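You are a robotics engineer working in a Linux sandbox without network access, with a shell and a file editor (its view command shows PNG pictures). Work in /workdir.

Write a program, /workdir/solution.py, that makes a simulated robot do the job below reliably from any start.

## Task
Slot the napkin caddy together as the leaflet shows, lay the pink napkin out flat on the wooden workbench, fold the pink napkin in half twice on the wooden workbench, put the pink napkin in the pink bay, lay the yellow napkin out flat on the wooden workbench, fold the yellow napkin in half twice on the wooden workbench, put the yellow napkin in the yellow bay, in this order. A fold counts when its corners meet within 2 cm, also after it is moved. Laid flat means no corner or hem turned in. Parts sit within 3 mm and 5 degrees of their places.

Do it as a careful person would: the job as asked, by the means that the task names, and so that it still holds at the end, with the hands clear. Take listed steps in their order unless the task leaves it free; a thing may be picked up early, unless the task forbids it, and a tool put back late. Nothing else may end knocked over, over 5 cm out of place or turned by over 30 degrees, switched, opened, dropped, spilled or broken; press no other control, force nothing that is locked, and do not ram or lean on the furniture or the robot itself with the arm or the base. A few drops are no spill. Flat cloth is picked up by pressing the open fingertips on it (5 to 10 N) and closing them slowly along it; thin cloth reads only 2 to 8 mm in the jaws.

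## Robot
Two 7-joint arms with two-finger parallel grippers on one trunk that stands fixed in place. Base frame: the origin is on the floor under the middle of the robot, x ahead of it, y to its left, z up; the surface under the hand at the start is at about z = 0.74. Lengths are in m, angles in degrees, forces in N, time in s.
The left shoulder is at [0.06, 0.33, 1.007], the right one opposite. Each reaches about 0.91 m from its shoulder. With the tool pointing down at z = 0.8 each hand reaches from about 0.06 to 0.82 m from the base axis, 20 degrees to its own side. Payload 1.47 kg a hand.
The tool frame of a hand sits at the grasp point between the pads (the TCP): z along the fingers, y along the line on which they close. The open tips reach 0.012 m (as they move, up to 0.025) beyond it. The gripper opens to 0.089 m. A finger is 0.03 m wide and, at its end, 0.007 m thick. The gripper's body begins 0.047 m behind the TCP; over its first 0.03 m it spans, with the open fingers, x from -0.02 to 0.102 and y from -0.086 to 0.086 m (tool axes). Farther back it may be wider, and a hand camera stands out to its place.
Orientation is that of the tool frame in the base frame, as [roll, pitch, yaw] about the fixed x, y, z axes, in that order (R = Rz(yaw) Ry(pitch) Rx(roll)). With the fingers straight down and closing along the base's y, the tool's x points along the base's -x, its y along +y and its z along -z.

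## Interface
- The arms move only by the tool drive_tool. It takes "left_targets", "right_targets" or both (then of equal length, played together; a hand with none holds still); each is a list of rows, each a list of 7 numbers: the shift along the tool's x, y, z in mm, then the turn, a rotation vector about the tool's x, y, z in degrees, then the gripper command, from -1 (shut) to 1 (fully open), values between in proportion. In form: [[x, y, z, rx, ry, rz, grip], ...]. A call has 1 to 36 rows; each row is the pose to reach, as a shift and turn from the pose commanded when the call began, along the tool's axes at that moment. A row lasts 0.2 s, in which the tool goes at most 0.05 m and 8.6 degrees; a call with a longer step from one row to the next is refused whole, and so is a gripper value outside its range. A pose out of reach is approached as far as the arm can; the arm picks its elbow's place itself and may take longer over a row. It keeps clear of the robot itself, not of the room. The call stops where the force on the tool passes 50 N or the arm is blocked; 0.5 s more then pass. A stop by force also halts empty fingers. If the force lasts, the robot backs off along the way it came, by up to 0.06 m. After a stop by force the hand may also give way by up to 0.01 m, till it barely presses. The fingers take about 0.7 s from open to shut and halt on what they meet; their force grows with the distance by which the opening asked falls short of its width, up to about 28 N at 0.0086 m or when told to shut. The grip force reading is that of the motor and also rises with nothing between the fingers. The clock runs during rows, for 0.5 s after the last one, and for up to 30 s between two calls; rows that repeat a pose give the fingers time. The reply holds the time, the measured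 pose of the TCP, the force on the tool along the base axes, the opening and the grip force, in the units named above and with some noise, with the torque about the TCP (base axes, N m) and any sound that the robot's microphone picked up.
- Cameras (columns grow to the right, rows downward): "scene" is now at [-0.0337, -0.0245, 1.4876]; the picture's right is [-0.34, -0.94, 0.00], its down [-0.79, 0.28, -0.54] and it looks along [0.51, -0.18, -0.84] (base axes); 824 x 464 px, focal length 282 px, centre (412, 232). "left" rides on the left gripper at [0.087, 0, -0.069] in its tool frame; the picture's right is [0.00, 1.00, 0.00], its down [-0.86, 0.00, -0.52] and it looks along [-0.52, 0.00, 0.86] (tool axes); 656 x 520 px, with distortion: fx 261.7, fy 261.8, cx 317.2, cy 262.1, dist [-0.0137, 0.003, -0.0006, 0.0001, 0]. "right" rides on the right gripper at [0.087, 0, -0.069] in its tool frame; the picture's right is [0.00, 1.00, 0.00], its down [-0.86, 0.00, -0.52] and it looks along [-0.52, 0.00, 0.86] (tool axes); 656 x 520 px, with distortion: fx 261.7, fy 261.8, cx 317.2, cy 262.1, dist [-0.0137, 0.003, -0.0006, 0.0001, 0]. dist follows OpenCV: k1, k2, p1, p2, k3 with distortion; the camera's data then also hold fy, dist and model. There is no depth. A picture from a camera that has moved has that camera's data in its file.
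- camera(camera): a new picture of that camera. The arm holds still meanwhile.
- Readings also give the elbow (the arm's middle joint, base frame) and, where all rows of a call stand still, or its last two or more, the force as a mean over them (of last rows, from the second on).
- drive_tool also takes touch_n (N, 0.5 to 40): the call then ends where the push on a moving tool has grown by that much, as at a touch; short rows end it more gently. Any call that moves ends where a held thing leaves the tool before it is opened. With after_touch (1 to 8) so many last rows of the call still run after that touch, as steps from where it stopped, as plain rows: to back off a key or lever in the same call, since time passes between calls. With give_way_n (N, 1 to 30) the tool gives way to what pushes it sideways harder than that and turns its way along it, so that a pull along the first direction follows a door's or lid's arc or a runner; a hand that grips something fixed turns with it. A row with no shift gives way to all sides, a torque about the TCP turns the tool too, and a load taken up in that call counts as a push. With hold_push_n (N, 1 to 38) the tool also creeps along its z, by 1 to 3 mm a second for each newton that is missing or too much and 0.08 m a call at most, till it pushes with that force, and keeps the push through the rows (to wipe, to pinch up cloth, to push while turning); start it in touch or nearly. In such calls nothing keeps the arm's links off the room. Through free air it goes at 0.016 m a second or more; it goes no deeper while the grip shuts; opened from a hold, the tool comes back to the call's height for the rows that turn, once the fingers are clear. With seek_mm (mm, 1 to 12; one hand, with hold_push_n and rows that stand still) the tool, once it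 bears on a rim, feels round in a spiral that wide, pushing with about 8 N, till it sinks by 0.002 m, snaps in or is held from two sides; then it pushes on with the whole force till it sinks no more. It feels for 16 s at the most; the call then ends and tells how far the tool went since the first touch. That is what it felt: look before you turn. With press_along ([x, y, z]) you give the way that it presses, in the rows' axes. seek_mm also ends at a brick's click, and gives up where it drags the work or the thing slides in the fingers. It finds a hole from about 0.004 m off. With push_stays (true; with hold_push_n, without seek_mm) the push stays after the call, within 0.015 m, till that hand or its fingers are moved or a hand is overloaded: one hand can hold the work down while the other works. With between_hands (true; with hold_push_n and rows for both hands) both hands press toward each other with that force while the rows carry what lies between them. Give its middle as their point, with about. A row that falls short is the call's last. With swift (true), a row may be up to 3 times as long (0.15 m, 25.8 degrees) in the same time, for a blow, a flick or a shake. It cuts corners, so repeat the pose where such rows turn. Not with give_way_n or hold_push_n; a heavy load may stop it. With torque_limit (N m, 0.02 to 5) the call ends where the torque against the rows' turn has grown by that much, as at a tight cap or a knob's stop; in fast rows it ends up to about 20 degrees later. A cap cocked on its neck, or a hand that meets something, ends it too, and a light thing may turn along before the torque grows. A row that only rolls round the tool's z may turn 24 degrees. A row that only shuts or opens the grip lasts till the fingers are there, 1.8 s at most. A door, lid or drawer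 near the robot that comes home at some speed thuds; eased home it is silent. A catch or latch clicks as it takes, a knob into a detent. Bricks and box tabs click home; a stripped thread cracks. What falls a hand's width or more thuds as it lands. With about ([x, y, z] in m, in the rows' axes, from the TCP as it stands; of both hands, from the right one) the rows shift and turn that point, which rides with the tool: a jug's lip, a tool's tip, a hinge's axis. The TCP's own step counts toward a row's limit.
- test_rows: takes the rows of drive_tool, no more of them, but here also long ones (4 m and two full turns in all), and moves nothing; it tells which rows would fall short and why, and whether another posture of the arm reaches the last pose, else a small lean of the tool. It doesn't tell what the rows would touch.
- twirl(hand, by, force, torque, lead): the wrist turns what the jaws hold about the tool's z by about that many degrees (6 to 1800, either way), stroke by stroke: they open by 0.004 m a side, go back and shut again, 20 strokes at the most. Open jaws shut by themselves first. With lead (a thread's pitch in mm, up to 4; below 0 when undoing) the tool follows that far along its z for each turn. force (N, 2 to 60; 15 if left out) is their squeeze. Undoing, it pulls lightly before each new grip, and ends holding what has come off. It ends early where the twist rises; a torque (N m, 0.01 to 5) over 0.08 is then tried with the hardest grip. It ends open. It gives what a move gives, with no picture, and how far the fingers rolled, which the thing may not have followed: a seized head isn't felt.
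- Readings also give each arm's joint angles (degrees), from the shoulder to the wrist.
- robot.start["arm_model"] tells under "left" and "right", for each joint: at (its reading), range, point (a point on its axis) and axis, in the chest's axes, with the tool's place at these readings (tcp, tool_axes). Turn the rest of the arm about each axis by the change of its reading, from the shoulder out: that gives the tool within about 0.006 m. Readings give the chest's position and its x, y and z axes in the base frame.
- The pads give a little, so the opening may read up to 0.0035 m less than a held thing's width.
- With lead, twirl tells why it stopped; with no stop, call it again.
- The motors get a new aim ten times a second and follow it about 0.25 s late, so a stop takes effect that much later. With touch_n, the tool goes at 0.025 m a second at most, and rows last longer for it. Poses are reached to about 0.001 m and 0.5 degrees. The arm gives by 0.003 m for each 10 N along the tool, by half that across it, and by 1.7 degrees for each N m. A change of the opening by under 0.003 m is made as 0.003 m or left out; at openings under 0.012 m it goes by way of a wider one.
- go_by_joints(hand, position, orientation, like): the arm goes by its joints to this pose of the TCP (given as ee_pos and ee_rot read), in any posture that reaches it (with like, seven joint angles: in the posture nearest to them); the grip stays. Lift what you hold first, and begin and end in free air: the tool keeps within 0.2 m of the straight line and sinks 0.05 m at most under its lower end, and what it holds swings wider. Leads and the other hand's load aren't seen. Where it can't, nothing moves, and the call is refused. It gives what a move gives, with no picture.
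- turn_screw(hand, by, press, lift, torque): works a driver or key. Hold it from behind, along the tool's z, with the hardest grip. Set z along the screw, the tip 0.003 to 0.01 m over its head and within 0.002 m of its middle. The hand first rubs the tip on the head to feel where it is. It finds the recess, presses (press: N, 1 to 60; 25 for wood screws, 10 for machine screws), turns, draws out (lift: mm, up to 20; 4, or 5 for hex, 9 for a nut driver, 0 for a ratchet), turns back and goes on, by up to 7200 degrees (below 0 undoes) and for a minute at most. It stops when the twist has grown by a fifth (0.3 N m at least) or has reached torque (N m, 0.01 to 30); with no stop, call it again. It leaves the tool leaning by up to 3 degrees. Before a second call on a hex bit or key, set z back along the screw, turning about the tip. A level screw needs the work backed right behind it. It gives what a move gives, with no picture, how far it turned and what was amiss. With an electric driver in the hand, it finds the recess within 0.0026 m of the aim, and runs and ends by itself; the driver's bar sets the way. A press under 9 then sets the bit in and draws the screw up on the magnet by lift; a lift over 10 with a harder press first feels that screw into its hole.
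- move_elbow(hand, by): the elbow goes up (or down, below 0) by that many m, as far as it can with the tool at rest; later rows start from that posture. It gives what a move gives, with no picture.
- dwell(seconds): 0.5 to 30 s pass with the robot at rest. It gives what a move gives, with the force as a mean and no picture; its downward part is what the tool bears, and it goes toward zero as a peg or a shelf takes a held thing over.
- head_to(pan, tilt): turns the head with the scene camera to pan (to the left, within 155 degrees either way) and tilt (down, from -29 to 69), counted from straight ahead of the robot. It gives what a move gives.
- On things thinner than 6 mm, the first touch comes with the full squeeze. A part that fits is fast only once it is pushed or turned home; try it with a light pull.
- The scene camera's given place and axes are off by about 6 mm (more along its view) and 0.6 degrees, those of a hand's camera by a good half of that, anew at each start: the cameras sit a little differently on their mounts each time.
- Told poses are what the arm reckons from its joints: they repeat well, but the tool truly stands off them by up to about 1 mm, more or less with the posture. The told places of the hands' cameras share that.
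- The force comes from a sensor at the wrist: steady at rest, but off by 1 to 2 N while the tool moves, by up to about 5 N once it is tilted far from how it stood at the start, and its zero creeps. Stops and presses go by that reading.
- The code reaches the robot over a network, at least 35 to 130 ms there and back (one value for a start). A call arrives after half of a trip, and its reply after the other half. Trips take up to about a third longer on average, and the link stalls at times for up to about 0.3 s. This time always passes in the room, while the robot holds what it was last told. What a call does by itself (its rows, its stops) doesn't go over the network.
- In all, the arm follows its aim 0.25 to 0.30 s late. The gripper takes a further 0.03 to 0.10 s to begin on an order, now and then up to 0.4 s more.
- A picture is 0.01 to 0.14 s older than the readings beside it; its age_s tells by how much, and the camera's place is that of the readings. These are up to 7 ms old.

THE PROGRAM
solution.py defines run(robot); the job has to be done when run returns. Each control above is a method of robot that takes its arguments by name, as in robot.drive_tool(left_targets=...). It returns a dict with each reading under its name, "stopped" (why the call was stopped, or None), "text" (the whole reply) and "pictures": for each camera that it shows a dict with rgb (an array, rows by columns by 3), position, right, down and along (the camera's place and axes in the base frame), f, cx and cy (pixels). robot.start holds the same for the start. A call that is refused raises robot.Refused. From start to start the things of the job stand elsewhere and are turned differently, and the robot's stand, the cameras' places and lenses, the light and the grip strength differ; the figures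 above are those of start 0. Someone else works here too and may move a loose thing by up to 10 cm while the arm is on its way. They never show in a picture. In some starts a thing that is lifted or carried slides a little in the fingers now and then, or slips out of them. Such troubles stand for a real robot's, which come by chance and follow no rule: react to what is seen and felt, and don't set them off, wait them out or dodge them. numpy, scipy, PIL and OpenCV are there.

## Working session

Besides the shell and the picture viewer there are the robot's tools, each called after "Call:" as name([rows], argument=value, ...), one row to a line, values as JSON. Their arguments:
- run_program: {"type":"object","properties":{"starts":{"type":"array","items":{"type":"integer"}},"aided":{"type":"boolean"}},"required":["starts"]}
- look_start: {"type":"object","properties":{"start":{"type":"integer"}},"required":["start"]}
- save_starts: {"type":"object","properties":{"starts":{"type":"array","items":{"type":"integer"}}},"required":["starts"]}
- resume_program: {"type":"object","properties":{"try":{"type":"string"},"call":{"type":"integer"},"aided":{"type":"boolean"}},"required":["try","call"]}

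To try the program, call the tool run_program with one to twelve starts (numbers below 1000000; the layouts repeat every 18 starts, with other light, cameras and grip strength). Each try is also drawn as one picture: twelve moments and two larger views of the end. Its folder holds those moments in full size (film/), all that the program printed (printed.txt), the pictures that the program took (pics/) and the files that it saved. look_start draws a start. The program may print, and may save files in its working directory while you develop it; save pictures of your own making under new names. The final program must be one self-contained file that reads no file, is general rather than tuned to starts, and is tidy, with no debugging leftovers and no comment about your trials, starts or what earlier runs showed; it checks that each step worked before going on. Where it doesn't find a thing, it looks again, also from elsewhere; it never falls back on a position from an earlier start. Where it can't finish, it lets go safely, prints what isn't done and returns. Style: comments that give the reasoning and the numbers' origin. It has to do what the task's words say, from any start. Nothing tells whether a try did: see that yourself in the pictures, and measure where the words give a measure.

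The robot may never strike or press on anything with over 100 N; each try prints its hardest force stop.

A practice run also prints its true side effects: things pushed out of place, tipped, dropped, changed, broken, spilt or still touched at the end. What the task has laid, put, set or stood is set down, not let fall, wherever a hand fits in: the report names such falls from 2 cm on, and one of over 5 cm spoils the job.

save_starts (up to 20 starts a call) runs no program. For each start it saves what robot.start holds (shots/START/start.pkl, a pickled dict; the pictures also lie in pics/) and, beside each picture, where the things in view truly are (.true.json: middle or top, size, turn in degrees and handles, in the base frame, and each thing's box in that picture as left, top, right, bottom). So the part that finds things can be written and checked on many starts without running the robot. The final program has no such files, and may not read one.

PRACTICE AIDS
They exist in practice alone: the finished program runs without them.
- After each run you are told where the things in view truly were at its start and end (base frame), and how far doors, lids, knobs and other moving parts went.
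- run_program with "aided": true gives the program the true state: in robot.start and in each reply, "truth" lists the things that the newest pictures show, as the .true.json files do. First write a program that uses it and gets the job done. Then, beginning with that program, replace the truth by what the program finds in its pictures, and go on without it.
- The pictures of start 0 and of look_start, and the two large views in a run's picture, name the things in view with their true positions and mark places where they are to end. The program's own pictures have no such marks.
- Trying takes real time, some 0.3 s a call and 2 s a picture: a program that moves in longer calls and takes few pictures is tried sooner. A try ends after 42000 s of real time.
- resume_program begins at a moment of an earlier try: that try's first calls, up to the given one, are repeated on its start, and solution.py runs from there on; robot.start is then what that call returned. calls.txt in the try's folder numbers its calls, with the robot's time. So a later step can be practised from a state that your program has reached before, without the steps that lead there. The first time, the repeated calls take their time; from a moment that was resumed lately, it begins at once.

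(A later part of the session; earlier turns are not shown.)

```bash
cd /workdir && cat dev/p4_shapes.py dev/p5_assembly.py
```

```text
# Sizes of the caddy's parts and trays, measured on close pictures. Each thing's frame lies in the
# middle of its underside, with x along its length; the base's x points from the pink bay to the yellow.
BASE_Z = BENCH + 0.008      # top of the base, on which the parts end up
TRAY_Z = BENCH + 0.006      # floors of the trays
BAY_X = 0.0835              # bay middles, dowels and holes lie this far from the middle
SIDE_Y = 0.087              # a side's middle plane, from the base's axis
DOWEL_HEIGHT = 0.022        # where a dowel's tip has its full width
END_X = 0.167               # the end grooves
BOARD_PITCH = 0.06          # spacing of the boards in their tray

# Weights of red, green and blue that make a thing brighter than what lies round it.
CONTRAST = {"pink": (1, -1, 0), "yellow": (0.5, 0.5, -1), "white": (0, 0.5, 0.5), "grey": (-1, 0, 1),
            "teal": (-1, 1, 0), "wood on grey": (1, 0, -1), "wood on pink": (-1, 2, -1)}


def box(x, y, half_x, half_y):
    return np.array([x, y]) + np.array([[-1, -1], [1, -1], [1, 1], [-1, 1]]) * [half_x, half_y]


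def edge(corners, height, contrast, spacing=0.004, closed=True):
    """Rows of (point, tangent, contrast weights) along a line that has the thing on its left."""
    ends = np.roll(corners, -1, 0) if closed else corners[1:]
    rows = []
    for a, b in zip(corners, ends):
        count = max(1, int(np.linalg.norm(b - a) / spacing))
        for t in (np.arange(count) + 1) / (count + 1):
            x, y = a + t * (b - a)
            rows.append([x, y, height(x) if callable(height) else height, *unit(b - a), 0, *CONTRAST[contrast]])
    return np.array(rows)


class Shape:
    """How a thing looks from above: coloured patches to search for, and edges to measure by."""

    def __init__(self, name, z, edges, patches=(), top=0.0, height=0.0, thickness=0.0):
        self.name, self.z, self.edges = name, z, np.vstack(edges)
        self.patches, self.top = patches, top
        self.height, self.thickness = height, thickness


def side_shape():
    """A side with its grooves toward +y: 362 x 12 x 32 mm, grooves 9 x 7 mm, holes of 6.8 mm."""
    inner = [[x + dx, y] for x in (END_X, 0, -END_X) for dx, y in ((0.0045, 0.006), (0.0045, -0.001), (-0.0045, -0.001), (-0.0045, 0.006))]
    outline = np.array([[-0.181, -0.006], [0.181, -0.006], [0.181, 0.006], *inner, [-0.181, 0.006]])
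    holes = [[x, 0] + 0.00345 * direction(np.arange(360, 0, -22.5)).T for x in (-BAY_X, BAY_X)]
    grooves = [edge(np.array(inner[k:k + 4]), 0.032, "white", 0.0015, closed=False) for k in (0, 4, 8)]
    patches = [(("white",), box(0, 0, 0.18, 0.005), 1.0), (("white",), box(0, 0.022, 0.17, 0.005), -0.3),
               (("white",), box(0, -0.022, 0.17, 0.005), -0.3),
               (("white",), box(0.195, 0, 0.01, 0.005), -0.2), (("white",), box(-0.195, 0, 0.01, 0.005), -0.2),
               (("pink", "yellow"), box(0, 0, 0.17, 0.02), -2.0)]
    return Shape("side", TRAY_Z, [edge(outline, 0.032, "white"), *grooves, *(edge(h, 0.032, "white") for h in holes)],
                 patches, top=0.032, height=0.032, thickness=0.012)


def board_shape(name, height, contrast, in_tray=False):
    """A board of 175 x 8 mm whose top is an elliptic arch that drops by 24 mm to the ends.
    In the tray its ends are lost against the rim, so the floor's edges stand in for them."""
    def arch(x):
        return height - 0.024 * (1 - np.sqrt(max(1 - (x / 0.0875) ** 2, 0)))

    def both(start, stop, *style):
        return [edge(np.array([start, stop]) * s, *style, closed=False) for s in (1, -1)]
    faces = both([-0.082, -0.004], [0.082, -0.004], arch, contrast, 0.003)
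    if in_tray:
        ends = both([0.094, -0.022], [0.094, 0.022], 0, "grey", 0.003)
    else:
        ends = both([0.0875, -0.003], [0.0875, 0.003], height - 0.024, contrast, 0.0006)
    patches = [(("teal",), box(0, 0, 0.08, 0.02), 1.0)]         # only the divider is ever searched for by itself
    return Shape(name, TRAY_Z, faces + ends, patches, 0.05, height, 0.008)


BASE = Shape("caddy", BASE_Z,
             [edge(box(-BAY_X, 0, 0.078, 0.081), 0, "pink"), edge(box(BAY_X, 0, 0.078, 0.081), 0, "yellow")],
             [(("pink",), box(-BAY_X, 0, 0.076, 0.079), 0.5), (("yellow",), box(BAY_X, 0, 0.076, 0.079), 0.5),
              (("pink", "yellow"), box(0, 0.095, 0.17, 0.01), -0.2), (("pink", "yellow"), box(0, -0.095, 0.17, 0.01), -0.2)])
SIDE = side_shape()
DIVIDER = board_shape("divider", 0.1, "teal", in_tray=True)
END_BOARD = board_shape("end board", 0.06, "wood on grey", in_tray=True)
# The tray's x runs from the first end board to the divider; the boards stand across it.
BOARD_TRAY = Shape("board tray", TRAY_Z,
                   [edge(box(0, 0, 0.084, 0.094), 0, "grey")],
                   [(("grey", "teal"), box(0, 0, 0.082, 0.094), 0.8), (("teal",), box(0.072, 0, 0.012, 0.085), 0.4),
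                    (("grey",), box(-0.095, 0, 0.01, 0.1), -0.3), (("grey", "teal"), box(-0.02, 0.107, 0.07, 0.01), -0.3),
                    (("grey", "teal"), box(-0.02, -0.107, 0.07, 0.01), -0.3)])


def search(view, shape, centre, half, cell=0.004):
    """Slides and turns a shape's patches over a top view. Returns the best level frame and its score."""
    top = TopView(view, centre, half, shape.z + shape.top, cell)
    masks = colour_masks(top.rgb, top.wood)
    layers = [(np.any([masks[c] for c in colours], 0) & top.seen).astype(np.float32) for colours, _, _ in shape.patches]
    size = int(0.22 / cell)

    def best_at(yaw):
        score = 0
        for layer, (_, corners, weight) in zip(layers, shape.patches):
            kernel = np.zeros((2 * size + 1, 2 * size + 1), np.uint8)
            cells = corners @ turn_z(yaw)[:2, :2].T / cell + size
            cv2.fillPoly(kernel, [np.round(cells[:, ::-1] * 16).astype(np.int32)], 1, shift=4)
            score = score + weight * cv2.filter2D(layer, -1, kernel.astype(np.float32) / kernel.sum(), borderType=cv2.BORDER_CONSTANT)
        where = np.unravel_index(score.argmax(), score.shape)
        return score[where], yaw, top.place(where)

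    rough = max(map(best_at, np.arange(-180, 180, 6.0)), key=lambda found: found[0])
    score, yaw, xy = max(map(best_at, rough[1] + np.arange(-4, 4.5, 1.0)), key=lambda found: found[0])
    return Frame.level(xy, shape.z, yaw), score


def edge_hits(view, shape, frame, reach):
    """Looks across each of a shape's edge points, within reach (m), for the sharpest fall in contrast.
    Returns the points that have one, the pixels where it is, and the edge's normals there."""
    points = frame.out(shape.edges[:, :3])
    pixels = view.project(points)
    along = view.project(points + 0.001 * shape.edges[:, 3:6] @ frame.axes.T) - pixels
    normals = along[:, ::-1] * [-1, 1] / (np.linalg.norm(along, axis=1, keepdims=True) + 1e-9)
    span = np.clip(reach * view.lens[0, 0] / np.linalg.norm(points - view.frame.origin, axis=1), 1.5, 29)
    steps = np.arange(-30, 30.1, 0.2)
    probe = (pixels[:, None] + steps[:, None] * normals[:, None]).astype(np.float32)
    profile = np.einsum("nsc,nc->ns", cv2.remap(view.smooth, probe[..., 0], probe[..., 1], cv2.INTER_CUBIC), shape.edges[:, 6:])
    steps, fall = steps[5:-5], profile[:, :-10] - profile[:, 10:]
    fall[np.abs(steps) > span[:, None]] = 0
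    offset = steps[fall.argmax(1)]
    inside = (pixels > 3).all(1) & (pixels < [view.rgb.shape[1] - 4, min(view.rgb.shape[0] - 4, 460)]).all(1)
    good = inside & (fall.max(1) > 7) & (np.abs(offset) < span - 0.3)     # 7 grey levels: well above the grain
    return shape.edges[good, :3], (pixels + offset[:, None] * normals)[good], normals[good]


def misses(view, frame, hits):
    points, pixels, normals = hits
    return ((view.project(frame.out(points)) - pixels) * normals).sum(1)


def fit(view, shape, frame, doubt=(20, 20, 0, 0, 0, 10), reaches=(0.008, 0.003, 0.0012)):
    """Settles a shape on its edges. doubt tells how far (mm, degrees) each of the frame's six freedoms
    may be off. Returns the frame and the edge points that lie within 0.8 px of the picture's."""
    doubt, change = np.array(doubt, float), np.zeros(6)
    for reach in reaches:
        hits = edge_hits(view, shape, frame.nudged(change * doubt), reach)

        def residual(change):
            return np.concatenate([misses(view, frame.nudged(change * doubt), hits), 0.5 * change])
        change = least_squares(residual, change, loss="cauchy", f_scale=max(0.4, 250 * reach), max_nfev=40).x
    frame = frame.nudged(change * doubt)
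    return frame, hits[0][np.abs(misses(view, frame, hits)) < 0.8]


def calibrate(pictures, base):
    """Finds how each hand's camera really sits on its mount, from several pictures of the base.
    The mounts are off by about 4 mm and 0.4 degrees, each told pose by 0.4 mm and 0.05 degrees.
    Returns the base, the mounts, and the most that any picture had to be shifted (mm)."""
    views, hits = [], []
    for view in pictures:
        own, _ = fit(view, BASE, base, (20, 20, 5, 1, 1, 10), (0.02, 0.008, 0.003))
        found = edge_hits(view, BASE, own, 0.0015)
        good = np.abs(misses(view, own, found)) < 0.8
        if good.sum() > 100:            # a third of the base's edge points
            views.append(view)
            hits.append([part[good] for part in found])
    if min(sum(view.camera == h for view in views) for h in HANDS) < 4:
        return base, None, np.inf
    doubt = np.array([20, 20, 0.3, 0.03, 0.03, 10] + [4, 4, 5, 0.4, 0.4, 0.4] * 2 + [0.4, 0.4, 0.4, 0.05, 0.05, 0.05] * len(views))

    def residual(change):
        values = (change * doubt).reshape(-1, 6)
        frame = base.nudged(values[0])
        for view, own in zip(views, values[3:]):
            view.frame = view.told.nudged(values[1 + HANDS.index(view.camera)]).nudged(own)
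        # Edges are found to 0.2 px, but neighbouring points err alike: each counts as 0.5 px.
        return np.concatenate([misses(view, frame, h) / 0.5 for view, h in zip(views, hits)] + [change])

    values = (least_squares(residual, np.zeros(len(doubt)), max_nfev=15).x * doubt).reshape(-1, 6)
    return base.nudged(values[0]), dict(zip(HANDS, values[1:3])), np.abs(values[3:, :3]).max()


BENCH_MIDDLE, BENCH_HALF = (0.55, -0.2), np.array([0.4, 0.8])      # all that the arms can work on
LOOKOUTS = [("right", (0.5, -0.3)), ("left", (0.5, 0.1)), ("right", (0.45, -0.65))]
OVER_PARTS = 0.89           # fingertips reach 0.025 lower, and the tallest part stands up to 0.848


def nearer_hand(xy):
    return min(HANDS, key=lambda h: np.linalg.norm(SHOULDER[h] - xy[:2]))


def places_to_try(worker, shape, last=None):
    """Where a thing may be: where it last was, else as the head sees it, else as the hands see it from high up."""
    if last is not None:
        yield last
    worker.park(*HANDS)
    yield search(worker.view("scene"), shape, BENCH_MIDDLE, BENCH_HALF, 0.005)[0]
    for hand, xy in LOOKOUTS:
        found, score = search(worker.look(hand, xy, 0.42, wound(hand, xy, 180)), shape, xy, np.array([0.35, 0.5]))
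        if score > 0.5:
            yield found


def from_above(worker, frame, height, hand=None):
    """A picture of a thing with its length across the picture, where the lens sees farthest."""
    hand = hand or nearer_hand(frame.xy)
    return worker.look(hand, frame.xy, height, wound(hand, frame.xy, frame.yaw + 90, 180))


def base_in(view, guess):
    """The base as this picture shows it, or None. It is searched for anew if it isn't at the guess."""
    for attempt in range(2):
        frame, points = fit(view, BASE, guess)
        # Of 316 edge points, a hand with a part in it still leaves over 130 in view, on both bays.
        if len(points) > 110 and min((points[:, 0] > 0).sum(), (points[:, 0] < 0).sum()) > 25:
            return frame
        if attempt == 0:
            guess, _ = search(view, BASE, guess.xy, 0.32)
    return None


def find_caddy(worker, hand=None):
    for guess in places_to_try(worker, BASE, worker.caddy):
        view = from_above(worker, guess, 0.3, hand)
        found = base_in(view, guess)
        if found is not None:
            worker.caddy = found
            return view
    raise Failed("the caddy's base was not found")


def calibrate_cameras(worker):
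    """Each hand looks at the base from several sides and heights, also off its middle, or a turn of the
    camera could not be told from a turn of the base. If it is moved meanwhile, the pictures disagree."""
    plan = {"left": ((-0.12, 0.1, 90, 0.32), (0.12, 0.12, 90, 0.32), (0, 0, 90, 0.18), (0, 0.05, 15, 0.3), (0, 0.15, 185, 0.28)),
            "right": ((0.12, 0, -90, 0.3), (-0.12, 0, -90, 0.3), (0, 0, -90, 0.18), (0, -0.12, -180, 0.28), (0, 0, -270, 0.28))}
    for _ in range(3):
        find_caddy(worker)
        views = [worker.look(hand, worker.caddy.xy + [x, y], height, yaw) for hand in HANDS for x, y, yaw, height in plan[hand]]
        base, mounts, strain = calibrate(views, worker.caddy)
        log('CAL', base.origin, base.yaw, mounts, strain)
        if strain < 1.5:
            worker.mounts.update(mounts)
            worker.caddy = Frame.level(base.xy, BASE_Z, base.yaw)
            return
    raise Failed("the hand cameras could not be calibrated")


def find_side(worker):
    """A side that stands beside the base, with its grooves toward its frame's +y."""
    for guess in places_to_try(worker, SIDE, worker.last_seen.get(SIDE)):
        view = from_above(worker, guess, 0.28)
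        guess, _ = search(view, SIDE, guess.xy, 0.3, 0.003)
        frame, points = max((fit(view, SIDE, guess.nudged([0, 0, 0, 0, 0, turn])) for turn in (0, 180)), key=lambda f: len(f[1]))
        log('side', frame.origin, frame.yaw, len(points))
        if len(points) > 0.65 * len(SIDE.edges) and abs(worker.caddy.into(frame.origin)[1]) > SIDE_Y + 0.01:
            worker.last_seen[SIDE] = frame
            return frame
    raise Failed("a side was not found")


def board_in(view, shape, guess, reach):
    """A board that stands in its tray near the guess, or None. Both faces of its top must show
    farther out than the cleats that hold it, which would else pass for a board."""
    frame, _ = fit(view, shape, guess, reaches=(reach, 0.005, 0.003))
    top = edge_hits(view, shape, frame, 0.003)[0]
    top = top[(top[:, 2] > 0) & (np.abs(top[:, 0]) > 0.04)]
    log(shape.name, frame.origin, frame.yaw, (top[:, 1] > 0).sum(), (top[:, 1] < 0).sum())
    return frame if min((top[:, 1] > 0).sum(), (top[:, 1] < 0).sum()) > 6 else None


def find_board(worker, shape):
    """The divider, or the nearer of the end boards that are left in the tray."""
    for guess in places_to_try(worker, DIVIDER, worker.last_seen.get(DIVIDER)):
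        xy = guess.xy - [BOARD_PITCH, 0]
        hand = nearer_hand(xy)
        inward = 90 if hand == "left" else -90          # the camera leads, which saves reach
        view = worker.look(hand, xy, 0.34, inward)
        tray, score = search(view, BOARD_TRAY, xy, 0.25)
        log('tray', tray.origin, tray.yaw, score)
        if score < 0.65:
            continue
        slots = [tray.nudged([1000 * BOARD_PITCH * k, 0, 0, 0, 0, 90]) for k in (-1, 0, 1)]
        worker.last_seen[DIVIDER] = slots[2]
        for slot in slots[2:] if shape is DIVIDER else slots[:2]:
            view = worker.look(hand, slot.xy, 0.27, inward + wrap(slot.yaw - 90, 180))
            frame = board_in(view, shape, slot, 0.018)
            if frame is not None:
                return frame
    raise Failed("the " + shape.name + " was not found")


def grip_pose(hand, shape, frame, flip, pitch, gap=0.0):
    """Over a part's middle, with the fingertips 20 mm down its faces."""
    return pose(frame.xy, frame.origin[2] + shape.height + 0.005, wound(hand, frame.xy, frame.yaw + flip), pitch, 0, gap)


def sighting_place(caddy, shape, target, camera_side):
    """Where a held part stands out against the base: a side over the bays, a board with the end
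    that is under the camera over the pink one. Its underside then clears the sides by 13 mm."""
    if shape is SIDE:
        spot = caddy.out(caddy.into(target.origin) * [1, 0.6, 1])
    else:
        spot = caddy.out([-0.07, 0, 0]) - 0.06 * np.append(unit(camera_side[:2]), 0)
    return Frame(spot + [0, 0, 0.045], target.axes)


def choose_grip(caddy, shape, source, targets):
    """The place, hand, way round and lean with which the arm reaches all it has to, as upright as may be."""
    options = []
    for target, hand, flip, pitch in itertools.product(targets, HANDS, (0, 180), (0, 10, 20, 30, 40, 50)):
        sighted = sighting_place(caddy, shape, target, -direction(target.yaw + flip))
        poses = [grip_pose(hand, shape, frame, flip, pitch) for frame in (source, sighted, target)]
        if all(reachable(hand, pose(q, z, *q[3:]), 0.04) for q in poses for z in (q[2], TRAVEL_Z)):
            winding = max(abs(q[3] - wrist_middle(hand, q)) for q in poses)
            spare = min(reach_left(hand, q) for q in poses)
            cost = pitch + np.abs(np.diff([q[3] for q in poses])).sum() / 4 + winding / 20 - 200 * min(spare, 0.05)
            options.append((cost, len(options), (target, hand, flip, pitch)))
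    if not options:
        raise Failed("no hand reaches both the " + shape.name + " and its place")
    return min(options)[2]


class Carried:
    """A rigid part in a hand."""

    def __init__(self, worker, hand, shape, frame):
        self.worker, self.hand, self.shape = worker, hand, shape
        self.seen_at(frame)

    def seen_at(self, frame):
        self.part, self.tool = frame, self.worker.tool(self.hand)

    def frame(self):
        return self.part.carried(self.tool, self.worker.tool(self.hand))

    def held(self):
        return abs(self.worker.opening(self.hand) - self.shape.thickness) < 0.003

    def pose_for(self, frame):
        """The hand's pose that brings the part to a frame."""
        tool = self.tool.carried(self.part, frame)
        yaw, pitch, roll = Rotation.from_matrix(tool.axes @ FINGERS_DOWN).as_euler("ZYX", degrees=True)
        return pose(tool.xy, tool.origin[2], wound(self.hand, tool.xy, yaw), pitch, -roll, 0)

    def bring(self, goal, height):
        self.worker.go(self.hand, pose(z=height), pose(goal, height, *goal[3:]), goal, goal, goal, step=0.03)
        return self.held()


def take_part(worker, hand, shape, frame, flip, pitch):
    """Looks once more from just above, then grips and lifts a little. Returns None if that fails."""
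    worker.park(other(hand))
    grip = grip_pose(hand, shape, frame, flip, pitch, 0.03)
    worker.travel({hand: pose(grip, OVER_PARTS, *grip[3:])})
    view = worker.view(hand)
    if shape is SIDE:
        frame, points = fit(view, SIDE, frame)
        frame = frame if len(points) > 90 else None
    else:
        frame = board_in(view, shape, frame, 0.008)
    if frame is None:
        return None
    grip = grip_pose(hand, shape, frame, flip, pitch, 0.03)
    worker.go(hand, pose(grip, OVER_PARTS, *grip[3:]))
    if not worker.go(hand, grip, step=0.01, touch_n=8):
        worker.still({hand: [0, 0]})
        part = Carried(worker, hand, shape, frame)
        if part.held():
            worker.shift(hand, [0, 0, 0.02], step=0.01)
        if part.held():
            return part
    worker.still({hand: [0.03]})
    worker.go(hand, pose(z=OVER_PARTS))
    return None


def sight(part, place):
    """Measures the held part and the base in one picture, so that the camera's own error drops out."""
    worker, hand, shape = part.worker, part.hand, part.shape
    model = SIDE if shape is SIDE else board_shape(shape.name, shape.height, "teal" if shape is DIVIDER else "wood on pink")
    for _ in range(4):
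        target = place(worker.caddy)
        camera_side = tool_axes(part.pose_for(target))[:, 0]
        if not part.bring(part.pose_for(sighting_place(worker.caddy, shape, target, camera_side)), TRAVEL_Z):
            return False
        view = worker.view(hand)
        base = base_in(view, worker.caddy)
        if base is None:
            worker.go(hand, pose(z=1.02), pose(), pose())
            worker.caddy = base_in(worker.view(hand), worker.caddy) or worker.caddy
            continue
        moved = np.linalg.norm(base.xy - worker.caddy.xy)
        log('base', (worker.caddy.into(base.origin) * 1000).round(2), base.yaw - worker.caddy.yaw)
        worker.caddy = base
        if moved < 0.015:
            # The pads fix a part across its thickness; along them it may have slid.
            doubt = (10, 1, 3, 0, 3, 0.5) if shape is SIDE else (10, 1, 0, 0, 0, 0.5)
            found, points = fit(view, model, part.frame(), doubt, (0.012 if shape is SIDE else 0.006, 0.003, 0.0012))
            log('held', (part.frame().into(found.origin) * 1000).round(2), Rotation.from_matrix(part.frame().axes.T @ found.axes).as_rotvec(degrees=True).round(2), len(points), (np.abs(points[:, 0]) > 0.087).sum())
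            if len(points) > 30:
                part.seen_at(found)
            return True
    return False


def caught_ends(shape, off):
    """Which ends of a part land on the rim if it is off by (along, across, across at an end through a
    turn). Grooves leave 0.5 mm each way; the dowels' round tips guide a hole in from a little farther."""
    ends = np.array([-1, 1])
    along, across = off[..., :1], np.abs(off[..., 1:2] + ends * off[..., 2:])
    return np.hypot(along, across) > 0.0008 if shape is SIDE else (ends * along > 0.0005) | (across > 0.0005)


def feel_in(part, seat):
    """Dips the part 2 mm into its joints, no more: on a rim it would tip in the pads. Force and torque tell
    which end is caught, that rules out guesses at the true seat, and the best one left is tried next."""
    worker, hand = part.worker, part.hand
    rim = DOWEL_HEIGHT if part.shape is SIDE else SIDE.height
    along, across, _ = turn_z(seat[3]).T
    to_pose = np.zeros((3, 7))
    to_pose[0, :3], to_pose[1, :3], to_pose[2, 3] = along, across, np.degrees(1 / BAY_X)
    guesses = np.random.default_rng(0).normal(0, [0.0009, 0.0008, 0.0005], (1500, 3))
    odds, aim = np.ones(len(guesses)), np.zeros(3)
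    for _ in range(8):
        above = seat + aim @ to_pose + pose((0, 0), rim + 0.005, 0, 0, 0, 0)
        worker.go(hand, pose(z=max(above[2], worker.aim[hand][2])), pose(above, KEEP, *above[3:]), above, above, above, step=0.03)
        force, torque = worker.force(hand), worker.torque(hand)
        for height in (0.002, 0, -0.0022):
            worker.go(hand, pose(z=seat[2] + rim + height), pose(), pose(), pose())
            push = (worker.force(hand) - force)[2]
            if push > 1.3:              # three times the noise of a reading at rest
                break
        else:
            return True
        lever = -(worker.torque(hand) - torque) @ across / push
        off = worker.at(hand) - seat
        off = np.array([off[:3] @ along, off[:3] @ across, np.radians(off[3]) * BAY_X])
        log('caught', (aim * 1000).round(2), (off * 1000).round(2), height, push, lever)
        odds *= np.where((caught_ends(part.shape, off - guesses) == [lever < 0.035, lever > -0.035]).all(1), 1, 0.05)
        aim = guesses[(~caught_ends(part.shape, guesses[:, None] - guesses).any(2) @ odds).argmax()]
    return False


def press_home(part, seat):
    """Down to the base and a firm push. True if the part got there, give or take a slide in the pads."""
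    worker, hand = part.worker, part.hand
    worker.go(hand, pose(z=seat[2] - 0.004), step=0.004, touch_n=8)
    log('down', (worker.at(hand) - seat) * [1000, 1000, 1000, 1, 1, 1, 1])
    if worker.at(hand)[2] - seat[2] < 0.008:
        worker.still({hand: [0] * 4}, hold_push_n=12, press_along=(tool_axes(seat).T @ [0, 0, -1]).tolist())
    return part.held() and worker.at(hand)[2] - seat[2] < 0.006


def put_back(part, source):
    """Stands a part where it came from, which also sets it straight for the next grip."""
    worker, hand, goal = part.worker, part.hand, part.pose_for(source)
    if part.held() and part.bring(pose(goal, goal[2] + 0.025, *goal[3:]), TRAVEL_Z):
        worker.go(hand, pose(z=goal[2] - 0.004), step=0.004, touch_n=8)
    worker.still({hand: [0.03]})
    worker.go(hand, pose(z=TRAVEL_Z))


def check_top(worker, hand, shape, place):
    """Presses on a part's top with the shut fingertips: that seats it and measures its height."""
    touching = BASE_Z + shape.height + TIP_REACH
    worker.go(hand, pose(z=touching + 0.02))
    upright = pose(place.xy, touching + 0.012, worker.aim[hand][3], 0, 0, 0.03)
    if not reachable(hand, upright):
        worker.park(hand)
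        hand = other(hand)
        upright[3] = wound(hand, place.xy, place.yaw, 180)
    worker.travel({hand: upright})
    worker.still({hand: [0]})
    worker.go(hand, pose(z=touching - 0.008), step=0.004, touch_n=10)
    proud = worker.at(hand)[2] - touching
    log('top', proud * 1000)
    worker.go(hand, pose(z=OVER_PARTS + 0.01))
    if abs(proud) > 0.003:
        raise Failed("the %s stands %.0f mm off its seat" % (shape.name, proud * 1000))


def fit_part(worker, shape, source, places):
    """Takes a part and seats it at one of the places (functions of the base's frame), which it returns."""
    targets = [place(worker.caddy) for place in places]
    target, hand, flip, pitch = choose_grip(worker.caddy, shape, source, targets)
    place = places[targets.index(target)]
    log('GRIP', shape.name, hand, flip, pitch)
    part = take_part(worker, hand, shape, source, flip, pitch)
    if part is None:
        return None
    source = part.part
    for _ in range(2):
        if not sight(part, place):
            break
        seat = part.pose_for(place(worker.caddy))
        if feel_in(part, seat) and press_home(part, seat):
            worker.still({hand: [0.03]})
            check_top(worker, hand, shape, place(worker.caddy))
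            return place
    put_back(part, source)
    return None


def assemble(worker):
    """The leaflet's order: both sides with their grooves inward, both end boards, then the divider."""
    def at(x, y, yaw):
        return lambda base: base.nudged([1000 * x, 1000 * y, 0, 0, 0, yaw])

    steps = ((SIDE, [(0, -SIDE_Y, [0]), (0, SIDE_Y, [180])]),
             (END_BOARD, [(END_X, 0, [90, -90]), (-END_X, 0, [90, -90])]),
             (DIVIDER, [(0, 0, [90, -90])]))
    for shape, spots in steps:
        failures = 0
        while spots:
            source = find_side(worker) if shape is SIDE else find_board(worker, shape)
            places = {at(x, y, yaw): (x, y, yaws) for x, y, yaws in spots for yaw in yaws}
            done = fit_part(worker, shape, source, list(places))
            if done:
                spots.remove(places[done])
            else:
                failures += 1
                if failures > 4:
                    raise Failed("the " + shape.name + " could not be fitted")
                find_caddy(worker)
```

```bash
cd /workdir; cat dev/mock.py; cat dev/lib.py; cat dev/sum.py; cat dev/corners.py; cat dev/f2.py; cat dev/t20.py; ls runs | tail -15; nproc
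```

```text
exec(open('/workdir/dev/lib.py').read())
if os.path.exists('/workdir/dev/p9_run.py'): exec(open('/workdir/dev/p9_run.py').read())
LOGS=[]; log=lambda *a:LOGS.append(a)
class Refused(Exception): pass
class Mock:
    Refused=Refused
    def __init__(s):
        s.q={'left':pose((0.3,0.4),1.0,180,0,0,0.089),'right':pose((0.3,-0.4),1.0,-180,0,0,0.089)}; s.start=s.read(); s.worst={}; s.tag=''
    def read(s):
        r={'stopped':None}
        for h,q in s.q.items():
            w=q[3]-wrist_middle(h,q)
            r.update({h+'_ee_pos':q[:3].tolist(),h+'_ee_rot':Rotation.from_matrix(tool_axes(q)).as_euler('xyz',degrees=True).tolist(),h+'_opening':max(q[6],0.002),h+'_contact_force':[0,0,0],h+'_joint angles':[0]*6+[w if h=='left' else -w]})
        return r
    def note(s,h,q):
        for k,v in (('reach',reach_left(h,q)),('room',room_left(h,q)),('wrist',168-abs(q[3]-wrist_middle(h,q)))):
            if v<s.worst.get((s.tag,h,k),(0,))[0]: s.worst[s.tag,h,k]=(round(v,3),q.round(3))
    def drive_tool(s,**k):
        for h in HANDS:
            rows=k.get(h+'_targets')
            if rows is None: continue
            assert 1<=len(rows)<=36
            q0=s.q[h].copy(); A=tool_axes(q0); P,Rp=q0[:3],A; q=q0
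            for r in rows:
                p=q0[:3]+A@np.array(r[:3])/1000; R=A@Rotation.from_rotvec(r[3:6],degrees=True).as_matrix()
                assert np.linalg.norm(p-P)<=0.0501 and np.degrees(Rotation.from_matrix(Rp.T@R).magnitude())<=8.6,(r,s.tag)
                P,Rp=p,R; y,pi,ro=Rotation.from_matrix(R@FINGERS_DOWN).as_euler('ZYX',degrees=True)
                q=pose(p,p[2],q[3]+wrap(y-q[3]),pi,-ro,(r[6]+1)/2*FULL_GAP); s.note(h,q)
            s.q[h]=q
        return s.read()
    def go_by_joints(s,hand,position,orientation,like):
        y,pi,ro=Rotation.from_matrix(Rotation.from_euler('xyz',orientation,degrees=True).as_matrix()@FINGERS_DOWN).as_euler('ZYX',degrees=True)
        near=wrist_middle(hand,position)+(like[6] if hand=='left' else -like[6])
        s.q[hand]=pose(position,position[2],near+wrap(y-near),pi,-ro,s.q[hand][6]); s.note(hand,s.q[hand]); return s.read()
    def dwell(s,seconds): return s.read()
class Rc:
    def __init__(s,m,size,yaw=0): s.middle=np.array(m,float); s.size=np.array(size,float); s.yaw=yaw; s.ahead=direction(yaw); s.left=direction(yaw+90); s.top=None
    def fits(s,*a): return True
if __name__=='x':
  import json
  RealRect=Rectangle
  for n in range(18):
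    T=json.load(open(glob.glob(f'shots/{n}/**/*scene*.true.json',recursive=True)[0])); T=T if isinstance(T,list) else T.get('things',T); c=[t for t in T if t['name']=='napkin caddy'][0]
    r=Mock(); w=Worker(r); w.view=lambda cam:None; cyaw=[v for k,v in c.items() if 'turn' in k or 'yaw' in k][0]+90; w.caddy=Frame.level(c['centre'][:2],BASE_Z,cyaw)
    sp=Space(X0[n],X0[n]+0.3,w.caddy.xy[1]+0.37,LEFT[n]); size=[[HALF,NAPKIN]]
    def see_napkin(worker,colour,space,height=0.4):
        xy=worker.last_seen[colour]; worker.look('left',xy,height,wound('left',xy,180)); return Rc(xy,size[0])
    Rectangle=lambda o,y:o; bench_edge=lambda *a:None; base_in=lambda *a:None
    for col in ('pink','yellow'):
        w.last_seen[col]=sp.middle; sq=Rc(sp.middle,[NAPKIN]*2); size[0]=[HALF,NAPKIN]
        r.tag='iron'; n0=len(LOGS); [iron(w,st+o*(HALF*1.41 if abs(o[0]*o[1])>0.1 else HALF),o) for st,o in strokes(sq,False)]; ok=[l[1][0] for l in LOGS[n0:] if l[0]=='IRON']
        r.tag='f1'; w.last_seen[col]=sp.middle-[0.064,0]; st=first_fold(w,col,sp,sq)
        r.tag='f2'; sq=second_fold(w,col,sp,st); size[0]=[HALF,HALF]; sq.size=np.array([HALF,HALF])
        r.tag='bay'+col; put_in_bay(w,col,sp,sq)
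    print(n,round(cyaw),ok,r.worst)
__name__='x'; exec(open('/workdir/dev/t1.py').read()); log=lambda *a:None; state=peek=log
import os
for p in ('p5_assembly','p6_outline','p7_flatten','p8_fold'):
    if os.path.exists(f'/workdir/dev/{p}.py'): exec(open(f'/workdir/dev/{p}.py').read())
class W: pass
def mounts(run):
    l=[x for x in open(run+'/log.txt') if ' CAL ' in x][-1]; a=re.findall(r'array\(\[([^\]]*)\]',l)
    return {h:np.array([float(v) for v in x.split(',')]) for h,x in zip(HANDS,a)}
def cview(run,n,m=None):
    d=load(f'{run}/v{n:03d}.png'); m=m or mounts(run); d['view']=View(d['pic'],d['name'],m.get(d['name'],np.zeros(6))); return d
LEFT=[.308,.408,.558,.558,.408,.408,.408,.458,.458,.458,.458,.408,.258,.508,.458,.408,.458,.458]
X0=[.25,.25,.25,.3,.25,.25,.25,.25,.2,.2,.2,.2,.2,.25,.3,.25,.2,.2]
import sys,re
# sum.py runs... : one compact line per run
for r in sys.argv[1:]:
    out=[]; pic=''
    for l in open(r+'/log.txt'):
        m=re.match(r'\[[^\]]*c(\d+)\] (.*)',l)
        if not m: continue
        c,t=m.groups(); w=t.split()
        if not w: continue
        if w[0]=='pic': pic=str(int(w[1][1:]))
        elif w[0]=='STATE':
            if w[1]=='seen': out.append('\n  v%s c%s %s'%(pic,c,w[5]))
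            elif w[1]!='peek':
                d=re.search(r' d (\[[^\]]*\])',t).group(1); out.append('**%s %s'%(w[1],d.replace(' ','')))
        elif w[0]=='RECT':
            a=re.findall(r'-?[\d.]+',t[4:]); a=[float(x) for x in a]
            if a[3]>110 and a[4]>110 and max(a[5:9])<31: out.append('R(y%.0f %.0fx%.0f g%s b%.0f d%.0f)'%(a[2],a[3],a[4],'/'.join('%.0f'%g for g in a[5:9]),a[9],a[10]))
        elif w[0]=='PAIR': out.append('%.1f'%float(w[1]))
        elif w[0]=='TWO': out.append(w[1][:4]+'%+.0f'%float(w[-1]))
        elif w[0]=='ONE': out.append('ONE')
        elif w[0] in('PINCH','LIP','OVER','FACE','WIDTH'):
            a=re.findall(r'\d\.\d+',t); out.append(w[0][0].lower()+','.join('%.0f'%(float(x)*(1000 if float(x)>0.1 else 10000)) for x in a))
        elif w[0]=='SPACE': a=re.findall(r'-?\d\.\d+',t); out.append('SPACE '+' '.join('%.3f'%float(x) for x in a[:4]))
        elif w[0] in('IRON','DRAG','SPOILT','FAILED','BAY','NOTE'): out.append(t[:60] if w[0] in('SPOILT','FAILED','NOTE') else w[0])
        elif w[0]=='EDGE': out.append('over%.0f'%(1000*float(w[-1])))
        elif w[0]=='CAL': out.append('CAL%.1f'%float(w[-1]))
        if re.search(r'50 N|blocked|short',t): out.append('!!c%s %s'%(c,t[-70:]))
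    print('==',r,' '.join(out).replace('\n ',' |'))
import sys,re,ast,numpy as np
# corners.py runs : history of the 4 corners (A far-left, B far-right, C near-left, D near-right at FLAT): heights, and offsets in the stack
for r in sys.argv[1:]:
    rec={}; bay=''
    for l in open(r+'/log.txt'):
        m=re.search(r'STATE (\w+) open ([\d.]+) top ([\d.]+) d \[[^\]]*\] (\[\[.*\]\])',l)
        if ' BAY ' in l: a=[float(x) for x in re.findall(r'-?[\d.]+(?:e-?\d+)?',l.split('BAY')[1])]; bay='yaw%.0f roll%.0f'%(a[7],a[9])
        if not m: continue
        t=m.group(1); c=np.array(ast.literal_eval(m.group(4)))*1000
        if t=='peek': rec.setdefault('peek',[]).append(c); continue
        if t=='FLAT':
            rec={}; far=np.argsort(-c[:,0]); order=sorted(far[:2],key=lambda i:-c[i,1])+sorted(far[2:],key=lambda i:-c[i,1])
        rec[t]=c
        if t=='INBAY':
            def h(k,z=741): return '/'.join('%d'%round(v-z) for v in rec[k][order,2])
            def sp(k): c=rec[k]; return max(np.linalg.norm(a-b) for a in c for b in c)
            def sh(k): c=rec[k][:,:2]; return max(np.linalg.norm(a-b) for a in c for b in c)
            o=(c[order,:2]-np.median(c[:,:2],0)).round().astype(int).tolist()
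            print(r[-6:],'flat',h('FLAT'),'f1',h('FOLD1'),'f2',h('FOLD2'),'%.0f'%sp('FOLD2'),'| held',['%.0f'%max(np.linalg.norm(a-b) for a in p for b in p) for p in rec.get('peek',[])],'| bay',h('INBAY',749),str(o).replace(' ',''),'3D %.0f 2D %.0f'%(sp('INBAY'),sh('INBAY')),bay)
exec(open('/workdir/dev/lib.py').read())
import ast
f=lambda v:str(np.round(v).astype(int).tolist()).replace(' ','')
def ends(o,yaw):
    R=Rectangle(o,yaw); loc=(o.points-R.middle)@np.column_stack([R.ahead,R.left]); out=[]
    for ax in (0,1):
        for s in (1,-1):
            band=loc[np.abs(s*loc[:,1-ax]-(R.size[1-ax]/2-0.02))<0.008]
            out.append(np.median(band[band[:,ax]>0,ax])-np.median(band[band[:,ax]<0,ax]))
    return R,np.array(out)*1000
for r in sys.argv[1:]:
    L=open(r+'/log.txt').read().split('\n'); stage=None; w=W(); w.caddy=Frame.level((5,5),0,0)
    for i,l in enumerate(L):
        if ' pic v' in l: pic=int(l.split('pic v')[1][:3])
        if ' SPACE ' in l: a=[float(x) for x in re.findall(r'-?\d\.\d+',l.split('SPACE')[1])]; sp=Space(*a[:4])
        if ' FACE ' in l and stage=='strip': stage='f2'
        m=re.search(r'STATE (\w+).* d \[[^\]]*\] (\[\[.*\]\])',l)
        if not m: continue
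        c=np.array(ast.literal_eval(m.group(2)))*1000
        if m.group(1)=='FLAT':
            far=np.argsort(-c[:,0]); o=sorted(far[:2],key=lambda i:-c[i,1])+sorted(far[2:],key=lambda i:-c[i,1]); stage='f1'
        elif m.group(1)=='seen' and stage in('f1','f2','strip'):
            c=c[o]; d=cview(r,pic); col=[k for k in('pink','yellow') if thing(d,k+' napkin') and np.abs(np.array(thing(d,k+' napkin')['own_corners'])[o]*1000-c).max()<1]
            if not col: continue
            R,e=ends(napkin_in(w,d['view'],col[0],sp,np.array(thing(d,col[0]+' napkin')['centre'][:2]),0.25),0)
            if stage=='f1': print(r[-6:],'v%d'%pic,'F1 A-C',f(c[0]-c[2]),'B-D',f(c[1]-c[3]),'w',f(e[:2]),'len far/near',f(e[2:]),end=' '); stage='strip'
            elif stage=='strip': last=R.size[1]
            else: print('| seen %.0f F2 v%d C-D'%(last*1000,pic),f(c[2]-c[3]),'A-B',f(c[0]-c[1]),'x',f(e[:2]),'y',f(e[2:]),end=''); stage=None
        if m.group(1)=='FLAT': print()
exec(open('/workdir/dev/lib.py').read())
r='/workdir/runs/051_start99'; w=W(); w.caddy=Frame.level((0.555,-0.229),0.748,3); sp=Space(0.201,0.501,0.132,0.461)
for n in (44,45,46,50):
    d=cview(r,n); T=thing(d,'pink napkin'); o=napkin_in(w,d['view'],'pink',sp,T['centre'][:2],0.3); cs=o.corners()
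    print(n,[(c['tip'].round(3).tolist(),round(c['angle']),round(corner_score(c),2)) for c in cs])
    for a,b in itertools.permutations(cs,2):
        length=np.linalg.norm(a['tip']-b['tip']); wr=0.001*((b['index']-a['index'])%len(o.points))
        if 0.15<length<0.32 and wr<1.3*length:
            ends=spot_beside(o,a,1),spot_beside(o,b,-1); why=[]
            for order,flips in itertools.product((ends,ends[::-1]),itertools.product((90,-90),repeat=2)):
                p=Pair(order,flips)
                if abs(p.turn)<125:
                    st=[{h:pose(pl,PRESSED_Z,y,0,0,0) for h,(pl,_,y) in p.spots.items()},abreast(np.array([sp.near-0.03,sp.y]),0.93,p.width,p.yaws),abreast(np.array([sp.release,sp.y]),0.79,p.width,p.yaws)]
                    why.append('%d:'%p.turn+','.join(('' if hands_apart(s) else 'X')+''.join(h[0] for h in HANDS if not workable(w,h,s[h])) for s in st))
            print('  ',round(length,3),round(wr/length,2),why)
048_start83
048_start84
048_start86
049_start86
050_start86
051_start101
051_start102
051_start104
051_start106
051_start90
051_start91
051_start93
051_start95
051_start98
051_start99
2
```

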